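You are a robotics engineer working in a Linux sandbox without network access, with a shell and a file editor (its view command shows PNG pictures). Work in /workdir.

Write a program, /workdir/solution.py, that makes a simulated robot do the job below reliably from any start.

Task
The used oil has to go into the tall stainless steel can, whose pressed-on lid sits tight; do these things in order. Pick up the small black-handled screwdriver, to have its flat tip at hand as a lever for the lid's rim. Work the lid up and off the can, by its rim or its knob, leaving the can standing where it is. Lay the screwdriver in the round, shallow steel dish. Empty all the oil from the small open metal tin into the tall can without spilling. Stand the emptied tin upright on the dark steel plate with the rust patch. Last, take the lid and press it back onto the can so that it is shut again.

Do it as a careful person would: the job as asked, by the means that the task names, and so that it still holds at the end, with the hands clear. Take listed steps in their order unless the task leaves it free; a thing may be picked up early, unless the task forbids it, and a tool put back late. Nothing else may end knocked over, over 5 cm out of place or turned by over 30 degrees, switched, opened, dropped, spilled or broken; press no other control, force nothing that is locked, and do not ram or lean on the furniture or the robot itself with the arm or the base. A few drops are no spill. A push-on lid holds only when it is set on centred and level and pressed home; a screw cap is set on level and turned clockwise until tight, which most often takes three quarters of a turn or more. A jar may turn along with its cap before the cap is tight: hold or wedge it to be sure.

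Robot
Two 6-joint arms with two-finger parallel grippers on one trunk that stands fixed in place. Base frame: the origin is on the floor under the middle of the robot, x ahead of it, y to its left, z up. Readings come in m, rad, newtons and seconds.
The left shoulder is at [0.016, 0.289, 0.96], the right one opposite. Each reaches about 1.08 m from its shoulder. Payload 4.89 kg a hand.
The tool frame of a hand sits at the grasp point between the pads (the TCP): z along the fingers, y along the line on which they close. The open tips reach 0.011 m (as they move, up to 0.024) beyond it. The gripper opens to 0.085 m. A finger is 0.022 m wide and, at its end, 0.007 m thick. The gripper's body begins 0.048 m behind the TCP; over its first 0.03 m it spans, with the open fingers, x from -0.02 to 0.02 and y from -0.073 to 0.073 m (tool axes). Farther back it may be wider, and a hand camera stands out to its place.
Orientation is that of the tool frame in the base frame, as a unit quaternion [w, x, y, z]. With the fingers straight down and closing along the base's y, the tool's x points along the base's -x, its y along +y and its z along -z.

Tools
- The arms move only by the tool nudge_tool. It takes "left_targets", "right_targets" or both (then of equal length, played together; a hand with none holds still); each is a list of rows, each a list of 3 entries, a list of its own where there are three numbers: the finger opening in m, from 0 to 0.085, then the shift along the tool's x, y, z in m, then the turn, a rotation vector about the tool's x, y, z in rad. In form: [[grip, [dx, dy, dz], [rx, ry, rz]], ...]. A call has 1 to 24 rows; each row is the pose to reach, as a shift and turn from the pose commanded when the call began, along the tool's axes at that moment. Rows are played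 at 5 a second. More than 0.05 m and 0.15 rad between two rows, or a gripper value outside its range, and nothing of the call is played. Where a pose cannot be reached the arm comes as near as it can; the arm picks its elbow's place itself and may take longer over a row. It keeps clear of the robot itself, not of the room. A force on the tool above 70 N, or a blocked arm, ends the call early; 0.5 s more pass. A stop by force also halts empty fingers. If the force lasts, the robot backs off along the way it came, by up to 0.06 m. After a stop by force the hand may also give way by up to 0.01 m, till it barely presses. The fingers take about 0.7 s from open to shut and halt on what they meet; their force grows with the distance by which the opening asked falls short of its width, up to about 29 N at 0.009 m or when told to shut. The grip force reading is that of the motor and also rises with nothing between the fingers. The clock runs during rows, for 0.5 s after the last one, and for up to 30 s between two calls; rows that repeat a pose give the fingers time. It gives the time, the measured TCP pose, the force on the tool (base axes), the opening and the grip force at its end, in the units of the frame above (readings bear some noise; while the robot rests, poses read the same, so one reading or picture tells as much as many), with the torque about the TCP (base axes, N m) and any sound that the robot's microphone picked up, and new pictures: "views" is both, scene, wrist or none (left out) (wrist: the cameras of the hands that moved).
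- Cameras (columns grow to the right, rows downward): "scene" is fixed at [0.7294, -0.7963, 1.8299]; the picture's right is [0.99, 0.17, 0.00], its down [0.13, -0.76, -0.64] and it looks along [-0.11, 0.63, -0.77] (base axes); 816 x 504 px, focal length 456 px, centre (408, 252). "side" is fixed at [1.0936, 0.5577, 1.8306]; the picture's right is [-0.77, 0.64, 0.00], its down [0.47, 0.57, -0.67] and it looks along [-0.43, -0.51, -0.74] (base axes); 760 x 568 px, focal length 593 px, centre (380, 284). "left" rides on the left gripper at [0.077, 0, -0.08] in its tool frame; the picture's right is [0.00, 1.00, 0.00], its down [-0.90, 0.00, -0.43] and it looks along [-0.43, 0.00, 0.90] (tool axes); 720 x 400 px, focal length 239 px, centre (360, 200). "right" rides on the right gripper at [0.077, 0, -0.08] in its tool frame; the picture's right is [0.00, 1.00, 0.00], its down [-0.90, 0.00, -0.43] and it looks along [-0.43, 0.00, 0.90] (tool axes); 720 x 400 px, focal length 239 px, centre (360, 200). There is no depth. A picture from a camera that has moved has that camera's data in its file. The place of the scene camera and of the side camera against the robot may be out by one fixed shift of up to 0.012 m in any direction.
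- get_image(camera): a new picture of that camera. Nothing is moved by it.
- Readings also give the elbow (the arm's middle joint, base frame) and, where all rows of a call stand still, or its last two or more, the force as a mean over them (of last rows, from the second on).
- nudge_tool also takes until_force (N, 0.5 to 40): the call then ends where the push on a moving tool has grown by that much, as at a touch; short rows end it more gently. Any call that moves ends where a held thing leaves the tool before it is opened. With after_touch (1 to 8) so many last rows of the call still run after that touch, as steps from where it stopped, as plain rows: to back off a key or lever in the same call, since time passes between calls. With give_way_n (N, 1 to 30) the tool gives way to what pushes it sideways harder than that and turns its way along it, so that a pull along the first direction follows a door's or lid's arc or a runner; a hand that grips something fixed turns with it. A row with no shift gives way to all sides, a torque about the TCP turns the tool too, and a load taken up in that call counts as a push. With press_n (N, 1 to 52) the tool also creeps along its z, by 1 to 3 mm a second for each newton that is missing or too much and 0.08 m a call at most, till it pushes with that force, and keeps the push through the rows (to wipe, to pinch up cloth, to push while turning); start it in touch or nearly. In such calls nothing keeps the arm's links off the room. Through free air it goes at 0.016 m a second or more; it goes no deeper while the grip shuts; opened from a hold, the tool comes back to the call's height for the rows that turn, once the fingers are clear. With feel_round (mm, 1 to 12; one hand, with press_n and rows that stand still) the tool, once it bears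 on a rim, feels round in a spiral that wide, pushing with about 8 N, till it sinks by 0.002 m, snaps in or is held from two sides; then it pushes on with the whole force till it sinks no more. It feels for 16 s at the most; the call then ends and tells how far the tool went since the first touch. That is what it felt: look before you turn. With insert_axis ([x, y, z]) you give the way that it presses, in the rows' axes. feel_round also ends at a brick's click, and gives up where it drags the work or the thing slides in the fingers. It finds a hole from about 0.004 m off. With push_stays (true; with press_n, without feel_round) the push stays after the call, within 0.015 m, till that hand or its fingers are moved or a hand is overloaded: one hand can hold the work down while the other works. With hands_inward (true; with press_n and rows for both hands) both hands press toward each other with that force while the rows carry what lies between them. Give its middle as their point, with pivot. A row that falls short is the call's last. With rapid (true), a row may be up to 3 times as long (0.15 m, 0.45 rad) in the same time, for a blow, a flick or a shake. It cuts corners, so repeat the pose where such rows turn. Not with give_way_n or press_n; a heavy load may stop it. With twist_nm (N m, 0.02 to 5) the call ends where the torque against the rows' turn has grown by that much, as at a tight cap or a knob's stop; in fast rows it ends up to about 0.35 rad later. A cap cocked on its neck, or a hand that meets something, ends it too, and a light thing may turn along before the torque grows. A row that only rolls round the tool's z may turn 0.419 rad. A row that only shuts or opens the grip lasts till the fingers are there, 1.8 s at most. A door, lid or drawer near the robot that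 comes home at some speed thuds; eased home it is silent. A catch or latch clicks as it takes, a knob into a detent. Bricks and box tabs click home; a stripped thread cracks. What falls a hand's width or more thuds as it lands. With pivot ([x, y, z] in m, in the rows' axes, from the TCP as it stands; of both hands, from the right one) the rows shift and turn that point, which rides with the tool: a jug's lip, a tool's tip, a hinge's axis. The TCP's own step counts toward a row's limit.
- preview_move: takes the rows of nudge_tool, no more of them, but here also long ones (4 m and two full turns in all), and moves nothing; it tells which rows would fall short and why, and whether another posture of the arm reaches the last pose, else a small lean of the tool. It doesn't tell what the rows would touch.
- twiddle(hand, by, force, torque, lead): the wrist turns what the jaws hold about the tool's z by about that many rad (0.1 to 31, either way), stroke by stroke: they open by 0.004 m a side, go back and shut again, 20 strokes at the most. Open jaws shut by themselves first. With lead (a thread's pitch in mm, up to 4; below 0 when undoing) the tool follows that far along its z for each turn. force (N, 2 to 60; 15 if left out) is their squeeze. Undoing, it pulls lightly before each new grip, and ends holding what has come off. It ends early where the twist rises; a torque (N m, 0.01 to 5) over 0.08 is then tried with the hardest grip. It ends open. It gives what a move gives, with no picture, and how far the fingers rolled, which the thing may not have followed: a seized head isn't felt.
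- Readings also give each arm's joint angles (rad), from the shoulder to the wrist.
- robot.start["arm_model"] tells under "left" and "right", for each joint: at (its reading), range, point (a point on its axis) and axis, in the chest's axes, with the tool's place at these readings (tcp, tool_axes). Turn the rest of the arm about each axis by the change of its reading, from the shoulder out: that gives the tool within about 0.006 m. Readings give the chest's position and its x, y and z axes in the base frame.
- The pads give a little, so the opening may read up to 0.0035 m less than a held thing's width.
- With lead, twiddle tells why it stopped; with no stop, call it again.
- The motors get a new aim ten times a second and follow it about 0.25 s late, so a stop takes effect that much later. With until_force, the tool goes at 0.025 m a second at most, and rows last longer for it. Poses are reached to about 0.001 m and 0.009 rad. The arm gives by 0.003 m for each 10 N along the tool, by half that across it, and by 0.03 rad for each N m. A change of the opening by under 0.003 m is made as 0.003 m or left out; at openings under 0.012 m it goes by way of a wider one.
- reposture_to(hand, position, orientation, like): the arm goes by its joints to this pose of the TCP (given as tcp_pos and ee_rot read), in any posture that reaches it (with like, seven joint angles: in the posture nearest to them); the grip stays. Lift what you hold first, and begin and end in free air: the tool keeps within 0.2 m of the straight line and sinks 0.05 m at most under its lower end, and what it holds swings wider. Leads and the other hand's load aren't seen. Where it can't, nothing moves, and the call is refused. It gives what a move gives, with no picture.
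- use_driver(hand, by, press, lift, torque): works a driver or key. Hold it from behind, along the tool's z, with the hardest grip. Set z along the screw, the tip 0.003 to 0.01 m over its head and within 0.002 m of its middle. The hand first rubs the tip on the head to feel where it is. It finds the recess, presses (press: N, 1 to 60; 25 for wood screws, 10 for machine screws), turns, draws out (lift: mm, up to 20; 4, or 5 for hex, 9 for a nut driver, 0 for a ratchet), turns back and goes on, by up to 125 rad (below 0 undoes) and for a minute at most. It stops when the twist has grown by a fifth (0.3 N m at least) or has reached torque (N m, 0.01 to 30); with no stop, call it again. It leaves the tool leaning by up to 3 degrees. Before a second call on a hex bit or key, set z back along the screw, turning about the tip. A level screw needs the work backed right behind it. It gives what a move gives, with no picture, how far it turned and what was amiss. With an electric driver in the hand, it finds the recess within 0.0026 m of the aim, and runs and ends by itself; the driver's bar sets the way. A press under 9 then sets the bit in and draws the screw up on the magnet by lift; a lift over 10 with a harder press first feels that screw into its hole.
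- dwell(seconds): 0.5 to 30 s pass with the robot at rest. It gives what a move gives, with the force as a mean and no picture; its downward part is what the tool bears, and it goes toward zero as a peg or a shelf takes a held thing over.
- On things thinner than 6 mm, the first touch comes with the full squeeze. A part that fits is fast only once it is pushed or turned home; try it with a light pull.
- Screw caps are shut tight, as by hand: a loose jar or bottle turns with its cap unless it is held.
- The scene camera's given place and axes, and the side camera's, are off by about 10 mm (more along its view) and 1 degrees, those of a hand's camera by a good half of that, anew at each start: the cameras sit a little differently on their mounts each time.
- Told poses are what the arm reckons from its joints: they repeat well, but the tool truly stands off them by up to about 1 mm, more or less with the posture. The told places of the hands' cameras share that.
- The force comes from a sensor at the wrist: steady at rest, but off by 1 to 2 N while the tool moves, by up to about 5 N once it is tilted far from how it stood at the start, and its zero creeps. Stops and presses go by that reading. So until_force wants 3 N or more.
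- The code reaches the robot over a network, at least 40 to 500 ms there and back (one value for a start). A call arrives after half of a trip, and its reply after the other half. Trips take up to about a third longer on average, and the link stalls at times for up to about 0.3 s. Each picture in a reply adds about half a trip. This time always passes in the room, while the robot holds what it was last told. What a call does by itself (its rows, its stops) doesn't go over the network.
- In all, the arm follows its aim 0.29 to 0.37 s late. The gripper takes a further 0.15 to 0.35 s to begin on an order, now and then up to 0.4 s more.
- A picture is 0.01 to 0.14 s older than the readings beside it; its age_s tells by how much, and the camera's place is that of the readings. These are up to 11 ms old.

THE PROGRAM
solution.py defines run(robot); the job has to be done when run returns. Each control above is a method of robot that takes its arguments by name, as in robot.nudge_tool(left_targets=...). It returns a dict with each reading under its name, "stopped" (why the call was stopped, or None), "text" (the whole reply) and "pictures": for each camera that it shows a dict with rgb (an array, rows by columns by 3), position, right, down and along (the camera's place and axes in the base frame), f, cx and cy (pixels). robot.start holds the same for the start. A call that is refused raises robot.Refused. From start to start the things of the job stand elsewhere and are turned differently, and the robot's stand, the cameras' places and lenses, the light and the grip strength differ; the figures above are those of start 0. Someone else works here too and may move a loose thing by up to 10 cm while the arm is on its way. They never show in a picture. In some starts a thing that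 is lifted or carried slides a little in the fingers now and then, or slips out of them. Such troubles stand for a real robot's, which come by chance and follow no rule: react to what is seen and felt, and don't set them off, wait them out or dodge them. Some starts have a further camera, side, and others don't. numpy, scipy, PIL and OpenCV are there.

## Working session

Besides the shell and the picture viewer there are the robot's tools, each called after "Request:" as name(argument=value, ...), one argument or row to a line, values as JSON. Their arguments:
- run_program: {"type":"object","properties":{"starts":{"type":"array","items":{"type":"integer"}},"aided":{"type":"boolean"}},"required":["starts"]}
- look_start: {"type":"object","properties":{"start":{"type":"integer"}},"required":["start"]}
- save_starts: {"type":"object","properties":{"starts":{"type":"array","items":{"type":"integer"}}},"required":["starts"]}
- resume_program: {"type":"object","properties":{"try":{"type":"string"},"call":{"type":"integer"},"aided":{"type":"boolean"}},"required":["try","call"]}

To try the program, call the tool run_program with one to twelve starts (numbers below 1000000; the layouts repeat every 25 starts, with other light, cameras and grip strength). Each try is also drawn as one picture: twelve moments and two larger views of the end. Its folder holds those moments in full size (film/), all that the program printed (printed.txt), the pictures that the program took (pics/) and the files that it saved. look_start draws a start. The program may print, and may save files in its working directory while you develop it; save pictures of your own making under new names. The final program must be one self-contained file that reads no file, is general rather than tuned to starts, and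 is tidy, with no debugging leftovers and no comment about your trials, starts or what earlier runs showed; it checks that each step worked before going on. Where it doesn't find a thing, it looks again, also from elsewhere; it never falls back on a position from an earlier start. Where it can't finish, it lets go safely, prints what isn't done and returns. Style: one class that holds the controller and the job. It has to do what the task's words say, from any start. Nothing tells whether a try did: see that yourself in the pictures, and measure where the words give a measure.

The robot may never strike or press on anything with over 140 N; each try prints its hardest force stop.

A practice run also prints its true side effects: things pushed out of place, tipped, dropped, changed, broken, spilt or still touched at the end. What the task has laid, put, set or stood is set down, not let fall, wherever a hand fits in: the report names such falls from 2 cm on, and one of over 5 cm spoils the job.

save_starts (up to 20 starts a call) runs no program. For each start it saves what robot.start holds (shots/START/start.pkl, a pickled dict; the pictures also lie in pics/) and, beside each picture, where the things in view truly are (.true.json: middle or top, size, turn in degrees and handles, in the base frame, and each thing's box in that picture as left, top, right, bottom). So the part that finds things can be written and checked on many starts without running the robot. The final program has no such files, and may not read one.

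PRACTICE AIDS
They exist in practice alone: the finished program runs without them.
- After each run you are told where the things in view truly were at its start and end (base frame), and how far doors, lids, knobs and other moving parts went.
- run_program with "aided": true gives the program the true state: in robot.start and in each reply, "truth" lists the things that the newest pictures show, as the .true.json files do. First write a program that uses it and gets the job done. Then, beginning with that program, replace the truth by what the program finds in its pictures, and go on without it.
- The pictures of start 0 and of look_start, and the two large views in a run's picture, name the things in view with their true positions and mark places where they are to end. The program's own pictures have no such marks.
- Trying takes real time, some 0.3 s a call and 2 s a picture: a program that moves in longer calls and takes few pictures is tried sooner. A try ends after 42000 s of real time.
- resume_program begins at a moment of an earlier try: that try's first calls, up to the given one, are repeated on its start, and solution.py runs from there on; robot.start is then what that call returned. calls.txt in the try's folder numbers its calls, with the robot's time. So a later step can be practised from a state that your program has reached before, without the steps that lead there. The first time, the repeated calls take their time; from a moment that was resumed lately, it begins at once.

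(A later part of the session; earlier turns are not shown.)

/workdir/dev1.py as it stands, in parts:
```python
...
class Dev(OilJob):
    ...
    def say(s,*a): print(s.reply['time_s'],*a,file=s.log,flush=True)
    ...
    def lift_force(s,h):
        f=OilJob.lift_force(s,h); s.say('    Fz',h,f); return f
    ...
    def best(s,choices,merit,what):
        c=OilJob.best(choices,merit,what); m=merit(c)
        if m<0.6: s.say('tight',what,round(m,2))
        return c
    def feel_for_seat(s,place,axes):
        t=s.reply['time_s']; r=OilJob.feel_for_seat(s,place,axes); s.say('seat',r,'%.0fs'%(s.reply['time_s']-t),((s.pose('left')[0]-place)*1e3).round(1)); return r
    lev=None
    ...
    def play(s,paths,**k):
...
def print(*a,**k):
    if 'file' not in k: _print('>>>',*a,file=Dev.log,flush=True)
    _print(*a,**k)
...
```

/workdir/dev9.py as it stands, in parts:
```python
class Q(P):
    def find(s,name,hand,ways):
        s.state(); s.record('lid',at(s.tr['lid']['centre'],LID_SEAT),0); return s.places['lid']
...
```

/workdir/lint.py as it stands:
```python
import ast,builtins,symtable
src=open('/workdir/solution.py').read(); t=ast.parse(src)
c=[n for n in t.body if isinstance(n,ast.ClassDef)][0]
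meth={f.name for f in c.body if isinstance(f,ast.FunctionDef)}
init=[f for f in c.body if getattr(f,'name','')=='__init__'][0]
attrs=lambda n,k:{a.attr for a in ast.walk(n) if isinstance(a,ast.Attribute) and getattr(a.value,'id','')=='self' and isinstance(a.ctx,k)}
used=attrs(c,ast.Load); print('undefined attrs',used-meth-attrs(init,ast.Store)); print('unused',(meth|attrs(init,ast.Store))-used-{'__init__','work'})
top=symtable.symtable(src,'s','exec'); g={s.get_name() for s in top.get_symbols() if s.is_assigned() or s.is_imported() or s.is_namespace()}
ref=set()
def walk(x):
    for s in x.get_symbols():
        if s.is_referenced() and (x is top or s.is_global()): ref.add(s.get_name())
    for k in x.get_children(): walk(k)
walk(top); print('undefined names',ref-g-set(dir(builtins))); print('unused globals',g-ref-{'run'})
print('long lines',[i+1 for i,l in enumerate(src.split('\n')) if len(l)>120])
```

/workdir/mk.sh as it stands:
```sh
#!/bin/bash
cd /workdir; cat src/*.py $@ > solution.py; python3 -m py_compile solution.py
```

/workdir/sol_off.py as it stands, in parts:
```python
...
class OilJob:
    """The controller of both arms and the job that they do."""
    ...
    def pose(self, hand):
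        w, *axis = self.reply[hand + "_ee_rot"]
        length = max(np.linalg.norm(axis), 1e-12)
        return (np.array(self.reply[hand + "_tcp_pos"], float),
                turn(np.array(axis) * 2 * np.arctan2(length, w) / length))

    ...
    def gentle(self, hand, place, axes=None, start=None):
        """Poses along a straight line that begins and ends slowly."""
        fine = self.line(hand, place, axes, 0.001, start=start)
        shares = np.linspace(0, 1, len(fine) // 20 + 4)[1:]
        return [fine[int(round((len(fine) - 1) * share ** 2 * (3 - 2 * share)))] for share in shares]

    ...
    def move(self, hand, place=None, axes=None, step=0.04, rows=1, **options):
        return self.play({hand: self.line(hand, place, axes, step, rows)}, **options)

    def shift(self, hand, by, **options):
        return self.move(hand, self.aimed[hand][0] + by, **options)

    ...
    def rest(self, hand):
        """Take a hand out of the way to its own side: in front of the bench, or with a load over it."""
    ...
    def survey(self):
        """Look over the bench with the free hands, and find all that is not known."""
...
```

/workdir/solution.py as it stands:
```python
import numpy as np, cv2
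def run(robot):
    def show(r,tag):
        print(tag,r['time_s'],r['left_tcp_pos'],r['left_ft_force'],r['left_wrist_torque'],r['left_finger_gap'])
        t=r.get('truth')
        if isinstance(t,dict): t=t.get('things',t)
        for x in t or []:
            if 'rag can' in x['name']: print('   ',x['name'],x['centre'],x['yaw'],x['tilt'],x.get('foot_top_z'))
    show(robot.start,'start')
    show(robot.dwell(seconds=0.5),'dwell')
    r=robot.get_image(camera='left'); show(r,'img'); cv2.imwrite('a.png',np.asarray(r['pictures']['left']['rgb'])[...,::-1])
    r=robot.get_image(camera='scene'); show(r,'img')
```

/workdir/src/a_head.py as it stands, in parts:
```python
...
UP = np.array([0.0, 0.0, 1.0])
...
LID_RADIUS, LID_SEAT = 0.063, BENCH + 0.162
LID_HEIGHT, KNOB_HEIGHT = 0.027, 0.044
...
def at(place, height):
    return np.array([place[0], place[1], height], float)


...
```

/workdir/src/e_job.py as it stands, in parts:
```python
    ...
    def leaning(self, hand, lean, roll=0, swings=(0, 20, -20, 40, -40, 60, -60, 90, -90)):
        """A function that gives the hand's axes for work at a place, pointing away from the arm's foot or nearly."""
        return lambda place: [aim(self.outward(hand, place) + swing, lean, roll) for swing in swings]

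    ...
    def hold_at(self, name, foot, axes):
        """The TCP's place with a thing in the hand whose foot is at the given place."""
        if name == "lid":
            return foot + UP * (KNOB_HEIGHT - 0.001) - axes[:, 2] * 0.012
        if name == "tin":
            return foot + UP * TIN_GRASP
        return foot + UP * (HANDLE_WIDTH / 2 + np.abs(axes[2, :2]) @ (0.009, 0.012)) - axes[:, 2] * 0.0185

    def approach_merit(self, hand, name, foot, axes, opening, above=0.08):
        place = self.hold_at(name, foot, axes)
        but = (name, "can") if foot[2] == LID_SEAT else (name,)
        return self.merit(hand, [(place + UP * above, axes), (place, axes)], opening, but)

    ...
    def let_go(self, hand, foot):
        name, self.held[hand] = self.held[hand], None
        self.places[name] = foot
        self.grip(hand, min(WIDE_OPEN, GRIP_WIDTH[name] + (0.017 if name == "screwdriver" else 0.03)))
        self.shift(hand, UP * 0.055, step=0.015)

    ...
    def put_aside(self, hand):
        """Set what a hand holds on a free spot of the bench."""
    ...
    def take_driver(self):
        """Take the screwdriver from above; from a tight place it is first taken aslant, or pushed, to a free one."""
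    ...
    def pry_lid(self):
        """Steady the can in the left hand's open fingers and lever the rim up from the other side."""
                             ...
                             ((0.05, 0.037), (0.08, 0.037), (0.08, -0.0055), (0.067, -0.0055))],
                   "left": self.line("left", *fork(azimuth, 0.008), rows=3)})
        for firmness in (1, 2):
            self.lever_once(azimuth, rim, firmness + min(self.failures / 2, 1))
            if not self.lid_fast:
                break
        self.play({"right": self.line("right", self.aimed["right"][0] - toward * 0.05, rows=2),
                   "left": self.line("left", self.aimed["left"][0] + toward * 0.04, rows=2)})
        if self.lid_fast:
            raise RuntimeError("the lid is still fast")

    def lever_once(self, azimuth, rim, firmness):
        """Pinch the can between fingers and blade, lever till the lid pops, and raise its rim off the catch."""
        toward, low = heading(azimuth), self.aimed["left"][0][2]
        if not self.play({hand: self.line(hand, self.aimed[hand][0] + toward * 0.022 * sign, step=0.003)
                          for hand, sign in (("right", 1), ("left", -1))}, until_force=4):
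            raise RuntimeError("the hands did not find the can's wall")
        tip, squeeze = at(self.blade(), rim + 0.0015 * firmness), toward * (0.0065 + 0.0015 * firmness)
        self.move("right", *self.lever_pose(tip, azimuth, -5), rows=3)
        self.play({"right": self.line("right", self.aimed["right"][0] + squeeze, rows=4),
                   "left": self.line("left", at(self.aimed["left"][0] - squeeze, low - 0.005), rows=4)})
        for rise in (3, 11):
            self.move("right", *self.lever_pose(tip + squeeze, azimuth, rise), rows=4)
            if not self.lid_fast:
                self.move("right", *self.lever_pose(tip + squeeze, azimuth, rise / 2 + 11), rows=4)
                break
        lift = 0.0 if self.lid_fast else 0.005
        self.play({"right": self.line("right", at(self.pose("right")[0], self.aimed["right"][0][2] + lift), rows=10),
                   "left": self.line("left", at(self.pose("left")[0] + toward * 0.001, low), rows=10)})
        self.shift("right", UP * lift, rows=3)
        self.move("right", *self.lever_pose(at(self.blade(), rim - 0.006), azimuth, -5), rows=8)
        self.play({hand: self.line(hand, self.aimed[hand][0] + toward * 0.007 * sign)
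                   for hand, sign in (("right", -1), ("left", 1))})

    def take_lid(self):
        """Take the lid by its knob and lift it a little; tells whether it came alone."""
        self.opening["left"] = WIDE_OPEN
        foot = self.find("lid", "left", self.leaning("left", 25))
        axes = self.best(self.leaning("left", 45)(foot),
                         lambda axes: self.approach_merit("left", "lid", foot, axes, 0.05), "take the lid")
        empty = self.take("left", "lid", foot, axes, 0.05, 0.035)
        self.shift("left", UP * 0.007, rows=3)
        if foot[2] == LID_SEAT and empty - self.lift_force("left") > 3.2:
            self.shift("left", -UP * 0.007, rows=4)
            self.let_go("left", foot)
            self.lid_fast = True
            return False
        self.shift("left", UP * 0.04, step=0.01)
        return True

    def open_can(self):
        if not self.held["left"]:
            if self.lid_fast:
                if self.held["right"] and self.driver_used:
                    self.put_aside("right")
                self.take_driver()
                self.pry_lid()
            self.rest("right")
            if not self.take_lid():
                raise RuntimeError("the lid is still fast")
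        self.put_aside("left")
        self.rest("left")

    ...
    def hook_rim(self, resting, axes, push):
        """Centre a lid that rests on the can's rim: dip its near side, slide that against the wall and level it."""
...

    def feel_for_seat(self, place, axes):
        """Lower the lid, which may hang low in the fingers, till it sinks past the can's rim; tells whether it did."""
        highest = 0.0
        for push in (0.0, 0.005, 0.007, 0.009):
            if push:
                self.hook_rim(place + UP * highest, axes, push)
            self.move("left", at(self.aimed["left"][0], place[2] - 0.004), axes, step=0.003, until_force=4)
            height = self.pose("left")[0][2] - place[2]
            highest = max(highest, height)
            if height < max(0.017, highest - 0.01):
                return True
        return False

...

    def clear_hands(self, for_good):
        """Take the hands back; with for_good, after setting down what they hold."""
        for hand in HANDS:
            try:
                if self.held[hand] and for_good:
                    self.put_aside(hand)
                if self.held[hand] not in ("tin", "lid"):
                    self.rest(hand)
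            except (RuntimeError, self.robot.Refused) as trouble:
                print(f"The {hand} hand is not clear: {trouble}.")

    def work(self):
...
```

Request:
resume_program(
  try="077_start126",
  call=61,
  aided=true,
)

```text
start 126: the program crashed; ended at 116 s after 2 calls; force stops 0; side effects: small driver is still touched; picture: runs/078_start126/film.png
truly, at the start (base frame, m): small screwdriver middle [0.633, -0.141, 0.886], turned -12.0 degrees; stainless rag can middle [0.689, 0.021, 0.971], turned 3.0 degrees; steel parts dish middle [0.799, -0.501, 0.901], turned 0.0 degrees; open oil tin middle [0.579, 0.173, 0.901], turned 166.0 degrees; rusty steel plate middle [0.599, 0.387, 0.885], turned -73.0 degrees; rag can lid middle [0.689, 0.021, 1.064], turned 3.0 degrees
truly, at the end (base frame, m): small screwdriver middle [0.758, -0.482, 1.085], turned 0.0 degrees; stainless rag can middle [0.69, 0.018, 0.971], turned 2.0 degrees; steel parts dish middle [0.799, -0.501, 0.901], turned 0.0 degrees; open oil tin middle [0.579, 0.173, 0.901], turned 166.0 degrees; rusty steel plate middle [0.599, 0.387, 0.885], turned -73.0 degrees; rag can lid middle [0.69, 0.018, 1.065], turned 3.0 degrees; rough steel block middle [0.88, -0.06, 0.895], turned -90.0 degrees; medium buffing disc middle [0.872, -0.335, 0.885], turned -90.0 degrees; fine buffing disc middle [0.922, -0.375, 0.885], turned -90.0 degrees; tarnished steel bar middle [0.965, -0.48, 0.889], turned -82.0 degrees; chalk jar lid middle [0.843, -0.729, 0.933], turned -90.0 degrees; chalk dust jar middle [0.843, -0.729, 0.909], turned -90.0 degrees; aluminium workpiece middle [0.53, -0.765, 1.023], turned -90.0 degrees; tarnished brass block middle [0.995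, -0.315, 0.89], turned -128.0 degrees; coarse buffing disc middle [0.895, -0.225, 0.885], turned -90.0 degrees; hardwood riser block middle [1.07, -0.47, 0.914], turned -95.0 degrees
truly, parts that move: vice jaw slides from -36 (shut) to 70 (open) mm: -0.4 at the start, -0.4 to -0.4 on the way, -0.4 at the end; lamp lower arm turns from -10 (shut) to 14 (open) degrees: -0 at the start, -0 to -0 on the way, -0 at the end
start 114.3 [0.6862, 0.0207, 1.0933] [-1.1, -0.1, 2.6] [0.06, 0.03, 0.1] 0.0504
    stainless rag can [0.69, 0.018, 0.971] 2.0 0 [0.88, 1.062]
    rag can lid [0.69, 0.018, 1.065] 3.0 0 [1.043, 1.087]
dwell 115.4 [0.6861, 0.0207, 1.0933] [-1.2, -0.2, 2.6] [0.07, 0.02, 0.12] 0.0504
    stainless rag can [0.69, 0.018, 0.971] 2.0 0 [0.88, 1.062]
    rag can lid [0.69, 0.018, 1.065] 3.0 0 [1.043, 1.087]
Traceback (most recent call last):
  File "solution.py", line 11, in run
    r=robot.get_image(camera='left'); show(r,'img'); cv2.imwrite('a.png',np.asarray(r['pictures']['left']['rgb'])[...,::-1])
                                      ~~~~^^^^^^^^^
  File "solution.py", line 4, in show
    print(tag,r['time_s'],r['left_tcp_pos'],r['left_ft_force'],r['left_wrist_torque'],r['left_finger_gap'])
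              ~^^^^^^^^^^
KeyError: 'time_s'
```

Request:
resume_program(
  try="077_start126",
  call=64,
  aided=true,
)

```text
start 126: the program crashed; ended at 121 s after 2 calls; force stops 0; side effects: small driver is still touched; picture: runs/079_start126/film.png
truly, at the start (base frame, m): small screwdriver middle [0.633, -0.141, 0.886], turned -12.0 degrees; stainless rag can middle [0.689, 0.021, 0.971], turned 3.0 degrees; steel parts dish middle [0.799, -0.501, 0.901], turned 0.0 degrees; open oil tin middle [0.579, 0.173, 0.901], turned 166.0 degrees; rusty steel plate middle [0.599, 0.387, 0.885], turned -73.0 degrees; rag can lid middle [0.689, 0.021, 1.064], turned 3.0 degrees
truly, at the end (base frame, m): small screwdriver middle [0.758, -0.482, 1.085], turned 0.0 degrees; stainless rag can middle [0.69, 0.018, 0.971], turned 2.0 degrees; steel parts dish middle [0.799, -0.501, 0.901], turned 0.0 degrees; open oil tin middle [0.579, 0.173, 0.901], turned 166.0 degrees; rusty steel plate middle [0.599, 0.387, 0.885], turned -73.0 degrees; rag can lid middle [0.69, 0.017, 1.07], turned 6.0 degrees; medium buffing disc middle [0.872, -0.335, 0.885], turned -90.0 degrees; rough steel block middle [0.88, -0.06, 0.895], turned -90.0 degrees; fine buffing disc middle [0.922, -0.375, 0.885], turned -90.0 degrees; tarnished steel bar middle [0.965, -0.48, 0.889], turned -82.0 degrees; chalk jar lid middle [0.843, -0.729, 0.933], turned -90.0 degrees; chalk dust jar middle [0.843, -0.729, 0.909], turned -90.0 degrees; aluminium workpiece middle [0.53, -0.765, 1.023], turned -90.0 degrees; tarnished brass block middle [0.995, -0.315, 0.89], turned -128.0 degrees; coarse buffing disc middle [0.895, -0.225, 0.885], turned -90.0 degrees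; hardwood riser block middle [1.07, -0.47, 0.914], turned -95.0 degrees
start 119.3 [0.6864, 0.0204, 1.0999] [-1.6, 0.1, -0.7] [0.03, -0.07, 0.09] 0.0224
    stainless rag can [0.69, 0.018, 0.971] 2.0 0 [0.88, 1.062]
    rag can lid [0.69, 0.017, 1.07] 6.0 0 [1.047, 1.092]
dwell 120.4 [0.6864, 0.0205, 1.0999] [-1.7, 0.2, -0.8] [0.02, -0.09, 0.09] 0.0224
    stainless rag can [0.69, 0.018, 0.971] 2.0 0 [0.88, 1.062]
    rag can lid [0.69, 0.017, 1.07] 6.0 0 [1.047, 1.092]
Traceback (most recent call last):
  File "solution.py", line 11, in run
    r=robot.get_image(camera='left'); show(r,'img'); cv2.imwrite('a.png',np.asarray(r['pictures']['left']['rgb'])[...,::-1])
                                      ~~~~^^^^^^^^^
  File "solution.py", line 4, in show
    print(tag,r['time_s'],r['left_tcp_pos'],r['left_ft_force'],r['left_wrist_torque'],r['left_finger_gap'])
              ~^^^^^^^^^^
KeyError: 'time_s'
```

```bash
cd /workdir && python3 - <<'E'
import glob,re
out=[]
for f in sorted(glob.glob('runs/*/log.txt')):
    L=open(f).read().split('\n')
    for i,l in enumerate(L):
        if ' took lid' in l and 'F0' in l:
            f0=float(l.split()[-1]); z=float(re.search(r'\[(.*?)\]',l).group(1).split()[2])
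            for m in L[i+1:i+3]:
                if 'Fz left' in m: out.append((f.split('/')[1],z>1.0,round(f0-float(m.split()[-1]),1))); break
on=[o for o in out if o[1]]
print(len(on),sorted(o[2] for o in on)); print([o for o in on if o[2]>2.6])
E
```

```text
61 [0.8, 1.1, 1.1, 1.2, 1.2, 1.2, 1.3, 1.3, 1.4, 1.4, 1.5, 1.5, 1.5, 1.5, 1.5, 1.6, 1.6, 1.6, 1.6, 1.6, 1.7, 1.7, 1.7, 1.7, 1.7, 1.7, 1.7, 1.7, 1.7, 1.7, 1.7, 1.7, 1.7, 1.7, 1.8, 1.8, 1.8, 1.8, 1.8, 1.9, 1.9, 1.9, 1.9, 1.9, 1.9, 1.9, 2.0, 2.0, 2.1, 2.1, 2.1, 2.2, 2.2, 2.2, 2.2, 2.3, 2.3, 2.3, 2.4, 2.5, 2.8]
[('035_start17', True, 2.8)]
```

```bash
cd /workdir && python3 - <<'E'
p='src/e_job.py'; s=open(p).read()
def rep(a,b):
    global s
    assert s.count(a)==1,a
    s=s.replace(a,b)
rep('''        if self.lid_fast:
            raise RuntimeError("the lid is still fast")

    def lever_once''','''
    def lever_once''')
rep('''        """Take the lid by its knob and lift it a little; tells whether it came alone."""''',
    '''        """Take the lid by its knob and lift it clear; where the weight tells that the can follows, it is set back."""''')
rep('''        self.shift("left", UP * 0.007, rows=3)
        if foot[2] == LID_SEAT and empty - self.lift_force("left") > 3.2:
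            self.shift("left", -UP * 0.007, rows=4)
            self.let_go("left", foot)
            self.lid_fast = True
            return False
        self.shift("left", UP * 0.04, step=0.01)
        return True
''','''        place = self.aimed["left"][0]
        for height, heaviest in ((0.007, 5.2), (0.028, 4.2)) if foot[2] == LID_SEAT else ():
            self.move("left", place + UP * height, step=0.005, rows=3)
            if empty - self.lift_force("left") > heaviest:
                self.move("left", place, step=0.004, rows=4)
                return False
        self.lid_fast = False
        self.play({"left": self.gentle("left", place + UP * 0.047)})
        return True
''')
rep('''        if not self.held["left"]:
            if self.lid_fast:
                if self.held["right"] and self.driver_used:
                    self.put_aside("right")
                self.take_driver()
                self.pry_lid()
            self.rest("right")
            if not self.take_lid():
                raise RuntimeError("the lid is still fast")
''','''        """Lever the lid loose and lift it off; where no pop is heard for long, the knob is tried all the same."""
        if not self.held["left"]:
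            if self.lid_fast or self.lid_jammed:
                if self.held["right"] and self.driver_used:
                    self.put_aside("right")
                self.take_driver()
                self.pry_lid()
                self.lid_jammed = False
            if self.lid_fast and self.failures < 3:
                raise RuntimeError("the lid is still fast")
            self.rest("right")
            if not self.take_lid():
                self.lid_jammed = True
                self.let_go("left", self.places["lid"])
                raise RuntimeError("the can comes along with the lid")
''')
i=s.index('    def feel_for_seat'); j=s.index('    def clear_hands')
s=s[:i]+'''    def feel_for_seat(self):
        """Lower the lid, which may hang low in the fingers, till it sinks past the can's rim; tells whether it did."""
        seat, highest = at(self.places["can"], LID_SEAT), 0.0
        axes = self.best(self.leaning("left", 45)(seat),
                         lambda axes: self.approach_merit("left", "lid", seat, axes, 0.05), "put the lid on")
        place = self.hold_at("lid", seat, axes)
        self.go("left", place + UP * 0.045, axes)
        for push in (0.0, 0.005, 0.007, 0.009):
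            if push:
                self.hook_rim(place + UP * highest, axes, push)
            self.move("left", at(self.aimed["left"][0], place[2] - 0.004), axes, step=0.003, until_force=4)
            height = self.pose("left")[0][2] - place[2]
            highest = max(highest, height)
            if height < max(0.017, highest - 0.01):
                return True
        return False

    def press_lid(self):
        """Push the held lid down till it is heard to snap home."""
        resting = self.lift_force("left")
        for _ in range(12):
            if self.lid_fast or self.reply["left_ft_force"][2] - resting > 46:
                break
            self.shift("left", -UP * 0.003, rows=2)
        self.move("left", self.pose("left")[0] + UP * 0.001, rows=3)

    def shut_can(self):
        if self.held["left"]:
            self.put_aside("left")
        if self.places["lid"][2] != LID_SEAT:
            self.find("can", "left", self.leaning("left", 25))
        if not self.take_lid() or self.feel_for_seat():
            self.press_lid()
        if not self.lid_fast:
            self.move("left", at(self.aimed["left"][0], LID_SEAT + KNOB_HEIGHT + 0.052), step=0.008)
            raise RuntimeError("the lid did not go home")
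        self.let_go("left", at(self.places["can"], LID_SEAT))

'''+s[j:]
open(p,'w').write(s)
p='src/a_head.py'; s=open(p).read()
rep("        self.lid_fast = True\n","        self.lid_fast = True\n        self.lid_jammed = False\n")
open(p,'w').write(s)
p='dev1.py'; s=open(p).read()
rep("""    def feel_for_seat(s,place,axes):
        t=s.reply['time_s']; r=OilJob.feel_for_seat(s,place,axes); s.say('seat',r,'%.0fs'%(s.reply['time_s']-t),((s.pose('left')[0]-place)*1e3).round(1)); return r""",
"""    def feel_for_seat(s):
        t=s.reply['time_s']; r=OilJob.feel_for_seat(s); s.say('seat',r,'%.0fs'%(s.reply['time_s']-t),((s.pose('left')[0]-s.hold_at('lid',at(s.places['can'],LID_SEAT),s.pose('left')[1]))*1e3).round(1)); return r""")
open(p,'w').write(s)
E
grep -n "seat True" runs/06[3-6]*/log.txt runs/05[2-9]*/log.txt | head -3; grep -h -B1 -A8 "seat True" runs/068*/log.txt runs/066*/log.txt | head -30; grep -n "def hold_at" -A6 src/e_job.py
```

```text
runs/064_start120/log.txt:183:606.4 seat True 4s [-0.7  0.1  1.6]
runs/066_start136/log.txt:63:386.6 seat True 4s [ 0.1 -0.4  1.3]
runs/053_start116/log.txt:87:340.1 seat True 4s [-0.1  0.3  1.3]
382.2     Fz left -0.5
386.6 seat True 4s [ 0.1 -0.4  1.3]
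390.9     ['heard: snap']
394.0 let go lid [ 0.7378 -0.0168  1.042 ] dz 0.0 [-1.3  1.3 -0.9]
>>> The job is done.
12:    def hold_at(self, name, foot, axes):
13-        """The TCP's place with a thing in the hand whose foot is at the given place."""
14-        if name == "lid":
15-            return foot + UP * (KNOB_HEIGHT - 0.001) - axes[:, 2] * 0.012
16-        if name == "tin":
17-            return foot + UP * TIN_GRASP
18-        return foot + UP * (HANDLE_WIDTH / 2 + np.abs(axes[2, :2]) @ (0.009, 0.012)) - axes[:, 2] * 0.0185Traceback (most recent call last):
  File "<stdin>", line 98, in <module>
  File "<stdin>", line 4, in rep
AssertionError:         self.lid_fast = True
```

```bash
cd /workdir && grep -n "self.lid_fast = True" src/*.py; python3 - <<'E'
def rep(a,b):
    global s
    assert s.count(a)==1,a
    s=s.replace(a,b)
p='src/b_motion.py'; s=open(p).read()
rep("        self.lid_fast = True\n","        self.lid_fast = True\n        self.lid_jammed = False\n")
open(p,'w').write(s)
p='dev1.py'; s=open(p).read()
rep("""    def feel_for_seat(s,place,axes):
        t=s.reply['time_s']; r=OilJob.feel_for_seat(s,place,axes); s.say('seat',r,'%.0fs'%(s.reply['time_s']-t),((s.pose('left')[0]-place)*1e3).round(1)); return r""",
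"""    def feel_for_seat(s):
        t=s.reply['time_s']; r=OilJob.feel_for_seat(s); s.say('seat',r,'%.0fs'%(s.reply['time_s']-t),((s.pose('left')[0]-s.hold_at('lid',at(s.places['can'],LID_SEAT),s.pose('left')[1]))*1e3).round(1)); return r""")
open(p,'w').write(s)
E
./mk.sh && python3 lint.py
cat > dev11.py <<'E'
def run(robot):
    s=Dev(robot)
    s.survey(); s.rest('right')
    r=s.take_lid(); s.say('>>> take_lid with a fast lid',r,s.tr['can'])
    s.let_go('left',s.places['lid']); s.rest('left')
    s.work()
E
./mk.sh dev1.py dev11.py
```

```text
src/b_motion.py:23:        self.lid_fast = True
undefined attrs set()
unused set()
undefined names set()
unused globals set()
long lines []
```

Request:
run_program(
  starts=[126,61],
  aided=true,
)

```text
start 126: the program ran to its end; ended at 345 s after 172 calls; force stops 0; side effects: none; picture: runs/080_start126/film.png
truly, at the start (base frame, m): small screwdriver middle [0.633, -0.141, 0.886], turned -12.0 degrees; stainless rag can middle [0.689, 0.021, 0.971], turned 3.0 degrees; steel parts dish middle [0.799, -0.501, 0.901], turned 0.0 degrees; open oil tin middle [0.579, 0.173, 0.901], turned 166.0 degrees; rusty steel plate middle [0.599, 0.387, 0.885], turned -73.0 degrees; rag can lid middle [0.689, 0.021, 1.064], turned 3.0 degrees
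truly, at the end (base frame, m): small screwdriver middle [0.797, -0.502, 0.9], turned -7.0 degrees; stainless rag can middle [0.692, 0.019, 0.971], turned 2.0 degrees; steel parts dish middle [0.799, -0.501, 0.901], turned 0.0 degrees; open oil tin middle [0.587, 0.394, 0.911], turned -178.0 degrees; rusty steel plate middle [0.599, 0.387, 0.885], turned -73.0 degrees; rag can lid middle [0.692, 0.019, 1.064], turned 2.0 degrees; aluminium workpiece middle [0.53, -0.765, 1.023], turned -90.0 degrees; vice jaw middle [0.518, -0.763, 0.955], slid to -0.0004 (shut -0.036, open 0.07)
truly, parts that move: vice jaw slides from -36 (shut) to 70 (open) mm: -0.4 at the start, -0.4 to -0.4 on the way, -0.4 at the end; lamp lower arm turns from -10 (shut) to 14 (open) degrees: -0 at the start, -0 to -0 on the way, -0 at the end
The job is done.

start 61: the program ran to its end; ended at 497 s after 221 calls; force stops 0; side effects: none; picture: runs/080_start61/film.png
truly, at the start (base frame, m): small screwdriver middle [0.701, -0.187, 0.886], turned -60.0 degrees; stainless rag can middle [0.736, -0.017, 0.971], turned 35.0 degrees; steel parts dish middle [0.744, -0.345, 0.901], turned 11.0 degrees; open oil tin middle [0.696, 0.154, 0.901], turned 155.0 degrees; rusty steel plate middle [0.749, 0.507, 0.885], turned -95.0 degrees; rag can lid middle [0.736, -0.017, 1.064], turned 35.0 degrees
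truly, at the end (base frame, m): small screwdriver middle [0.747, -0.342, 0.901], turned -173.0 degrees; stainless rag can middle [0.742, -0.023, 0.971], turned 39.0 degrees; steel parts dish middle [0.744, -0.345, 0.901], turned 11.0 degrees; open oil tin middle [0.745, 0.501, 0.911], turned -168.0 degrees; rusty steel plate middle [0.749, 0.507, 0.885], turned -95.0 degrees; rag can lid middle [0.742, -0.023, 1.064], turned 42.0 degrees; aluminium workpiece middle [0.58, -0.715, 1.023], turned -90.0 degrees; vice jaw middle [0.568, -0.713, 0.955], slid to -0.0004 (shut -0.036, open 0.07); vice handle middle [0.474, -0.712, 0.933], turned to -39.4 degrees (shut 0.0, open 360.0); vice tommy bar middle [0.471, -0.67, 0.882], slid to -0.0 (shut 0.0, open 0.132)
truly, parts that move: vice jaw slides from -36 (shut) to 70 (open) mm: -0.4 at the start, -0.4 to -0.4 on the way, -0.4 at the end; vice tommy bar slides from 0 (shut) to 132 (open) mm: -0 at the start, -0 to -0 on the way, -0 at the end; vice handle turns from 0 (shut) to 360 (open) degrees: -39.4 at the start, -39.4 to -39.4 on the way, -39.4 at the end; lamp lower arm turns from -10 (shut) to 14 (open) degrees: -0 at the start, -0 to -0 on the way, -0 at the end
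Trouble with picking up the screwdriver: the fingers missed the screwdriver.
Trouble with pouring the oil: the tin slipped out of the left hand.
The job is done.
```

```bash
cd /workdir; for s in 126 61; do echo == $s; grep -E '>>>|Fz|took|heard|lever|seat|let go' runs/080_start$s/log.txt | cut -c1-150; done
```

```text
== 126
62.7     Fz left 1.4
64.4 took lid [0.6832 0.0262 1.0945] [-0.7  -0.   -0.71] 0.0227 F0 1.4
66.8     Fz left -4.5
68.3 >>> take_lid with a fast lid False {'name': 'stainless rag can', 'centre': [0.69, 0.021, 0.971], 'size': [0.117, 0.117, 0.182], 'yaw': 3.0, 'tilt
68.3 let go lid [0.6905 0.0213 1.042 ] dz 1.1 [0.3 0.8 2.5]
87.7     Fz right -0.1
89.2 took screwdriver [ 0.6265 -0.1402  0.9046] [ 0. -0. -1.] 0.0129 F0 -0.1
110.1 lever 120 1.0408 1.0
114.7     ['heard: pop']
143.1     Fz left 1.2
144.8 took lid [0.688  0.0219 1.0954] [-0.71 -0.   -0.71] 0.0227 F0 1.2
147.3     Fz left -0.5
150.1     Fz left -0.4
162.8 let go lid [0.74 0.24 0.88] dz 0.7 [-1.1  0.   2.1]
179.8 let go screwdriver [ 0.7909 -0.5012  0.8935] dz -0.1 [0.  0.8 1.3]
210.9     Fz left 1.3
213.3 took tin [0.5801 0.1729 0.9041] [ 0.77  0.   -0.64] 0.0652 F0 1.3
284.8 let go tin [0.5994 0.3891 0.89  ] dz 4.3 [-0.7 -0.1  2.3]
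315.1     Fz left 1.5
316.8 took lid [0.7308 0.2431 0.9322] [-0.71  0.   -0.71] 0.0227 F0 1.5
329.7 seat True 11s [0.1 0.6 2.2]
330.8     Fz left 1.1
334.2     ['heard: snap']
336.6 let go lid [0.6937 0.0184 1.042 ] dz 0.9 [-0.3  0.7 -1.2]
>>> The job is done.
== 61
66.4     Fz left -0.9
68.2 took lid [ 0.7289 -0.0131  1.0933] [-0.71  0.   -0.71] 0.0224 F0 -0.9
71.1     Fz left -6.0
74.2     Fz left -6.5
76.7 >>> take_lid with a fast lid False {'name': 'stainless rag can', 'centre': [0.736, -0.018, 0.971], 'size': [0.117, 0.117, 0.182], 'yaw': 35.0, 't
76.7 let go lid [ 0.7365 -0.0179  1.042 ] dz -0.1 [ 2.3 -1.2 -4.4]
97.2     Fz right 0.1
>>> Trouble with picking up the screwdriver: the fingers missed the screwdriver.
132.1     Fz right 0.8
133.8 took screwdriver [ 0.7944 -0.1408  0.9073] [-0.   -0.18 -0.98] 0.0128 F0 0.8
158.7 lever 120 1.0412 1.0
163.6     ['heard: pop']
167.0     ['heard: snap']
174.9 lever 120 1.0412 2.0
179.8     ['heard: pop']
209.5     Fz left -0.5
211.4 took lid [ 0.7348 -0.0177  1.0939] [-0.71  0.   -0.71] 0.0224 F0 -0.5
214.0     Fz left -2.2
217.1     Fz left -2.7
231.6 let go lid [0.72 0.32 0.88] dz 2.2 [ 1.6 -1.8 -0.9]
250.0 let go screwdriver [ 0.7535 -0.3428  0.8935] dz 2.7 [ 0.4 -0.5  1.3]
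297.2     Fz left -1.1
299.8 took tin [0.6962 0.1522 0.9045] [ 0.77 -0.   -0.64] 0.0656 F0 -1.1
>>> Trouble with pouring the oil: the tin slipped out of the left hand.
344.7     Fz left -1.6
347.1 took tin [0.6982 0.149  0.9047] [ 0.77  0.   -0.64] 0.0648 F0 -1.6
425.2 let go tin [0.7489 0.5046 0.89  ] dz 15.7 [ 0.3 -0.8 -1.7]
456.1     Fz left -1.1
457.8 took lid [0.7105 0.32   0.9319] [-0.71 -0.   -0.71] 0.0219 F0 -1.1
481.4 seat True 22s [ 2.4 -2.2  1.7]
482.5     Fz left -0.2
485.1     ['heard: snap']
487.8 let go lid [ 0.7408 -0.0221  1.042 ] dz 0.7 [ 2.7 -1.9 -4.8]
>>> The job is done.
```

```bash
cd /workdir && sed -i 's/((0.007, 5.2), (0.028, 4.2))/((0.007, 4.8), (0.028, 3.8))/' src/e_job.py && ./mk.sh && python3 lint.py && cp solution.py final_081.py && grep -n "def take_lid" -A42 solution.py
```

```text
undefined attrs set()
unused set()
undefined names set()
unused globals set()
long lines []
1015:    def take_lid(self):
1016-        """Take the lid by its knob and lift it clear; where the weight tells that the can follows, it is set back."""
1017-        self.opening["left"] = WIDE_OPEN
1018-        foot = self.find("lid", "left", self.leaning("left", 25))
1019-        axes = self.best(self.leaning("left", 45)(foot),
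1020-                         lambda axes: self.approach_merit("left", "lid", foot, axes, 0.05), "take the lid")
1021-        empty = self.take("left", "lid", foot, axes, 0.05, 0.035)
1022-        place = self.aimed["left"][0]
1023-        for height, heaviest in ((0.007, 4.8), (0.028, 3.8)) if foot[2] == LID_SEAT else ():
1024-            self.move("left", place + UP * height, step=0.005, rows=3)
1025-            if empty - self.lift_force("left") > heaviest:
1026-                self.move("left", place, step=0.004, rows=4)
1027-                return False
1028-        self.lid_fast = False
1029-        self.play({"left": self.gentle("left", place + UP * 0.047)})
1030-        return True
1031-
1032-    def open_can(self):
1033-        """Lever the lid loose and lift it off; where no pop is heard for long, the knob is tried all the same."""
1034-        if not self.held["left"]:
1035-            if self.lid_fast or self.lid_jammed:
1036-                if self.held["right"] and self.driver_used:
1037-                    self.put_aside("right")
1038-                self.take_driver()
1039-                self.pry_lid()
1040-                self.lid_jammed = False
1041-            if self.lid_fast and self.failures < 3:
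1042-                raise RuntimeError("the lid is still fast")
1043-            self.rest("right")
1044-            if not self.take_lid():
1045-                self.lid_jammed = True
1046-                self.let_go("left", self.places["lid"])
1047-                raise RuntimeError("the can comes along with the lid")
1048-        self.put_aside("left")
1049-        self.rest("left")
1050-
1051-    def lay_driver(self):
1052-        name = "screwdriver"
1053-        try:
1054-            self.take_driver()
1055-        except RuntimeError:
1056-            if self.held["right"] or self.places[name][2] != BENCH + DISH_FLOOR or self.failures < 3:
1057-                raise
```

Request:
run_program(
  starts=[127],
)

```text
start 127: the program ran to its end; ended at 361 s after 174 calls; force stops 0; side effects: none; picture: runs/081_start127/film.png
truly, at the start (base frame, m): small screwdriver middle [0.764, -0.205, 0.886], turned 144.0 degrees; stainless rag can middle [0.804, 0.1, 0.971], turned -8.0 degrees; steel parts dish middle [0.749, -0.534, 0.901], turned -166.0 degrees; open oil tin middle [0.727, 0.278, 0.901], turned -26.0 degrees; rusty steel plate middle [0.817, 0.539, 0.885], turned 74.0 degrees; rag can lid middle [0.804, 0.1, 1.064], turned -8.0 degrees
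truly, at the end (base frame, m): small screwdriver middle [0.748, -0.534, 0.9], turned -9.0 degrees; stainless rag can middle [0.806, 0.1, 0.971], turned -6.0 degrees; steel parts dish middle [0.749, -0.534, 0.901], turned -166.0 degrees; open oil tin middle [0.816, 0.54, 0.911], turned -9.0 degrees; rusty steel plate middle [0.817, 0.539, 0.885], turned 74.0 degrees; rag can lid middle [0.806, 0.1, 1.064], turned -6.0 degrees; aluminium workpiece middle [0.58, -0.765, 1.023], turned -90.0 degrees; vice jaw middle [0.568, -0.763, 0.955], slid to -0.0004 (shut -0.036, open 0.07); vice handle middle [0.474, -0.762, 0.933], turned to -39.4 degrees (shut 0.0, open 360.0)
truly, parts that move: vice jaw slides from -36 (shut) to 70 (open) mm: -0.4 at the start, -0.4 to -0.4 on the way, -0.4 at the end; vice handle turns from 0 (shut) to 360 (open) degrees: -39.4 at the start, -39.4 to -39.4 on the way, -39.4 at the end; lamp lower arm turns from -10 (shut) to 14 (open) degrees: -0 at the start, -0 to -0 on the way, -0 at the end; vice tommy bar slides from 0 (shut) to 132 (open) mm: -0 at the start, -0 to -0 on the way, -0 at the end
Trouble with taking the lid off: the screwdriver slipped out of the right hand.
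The job is done.
```

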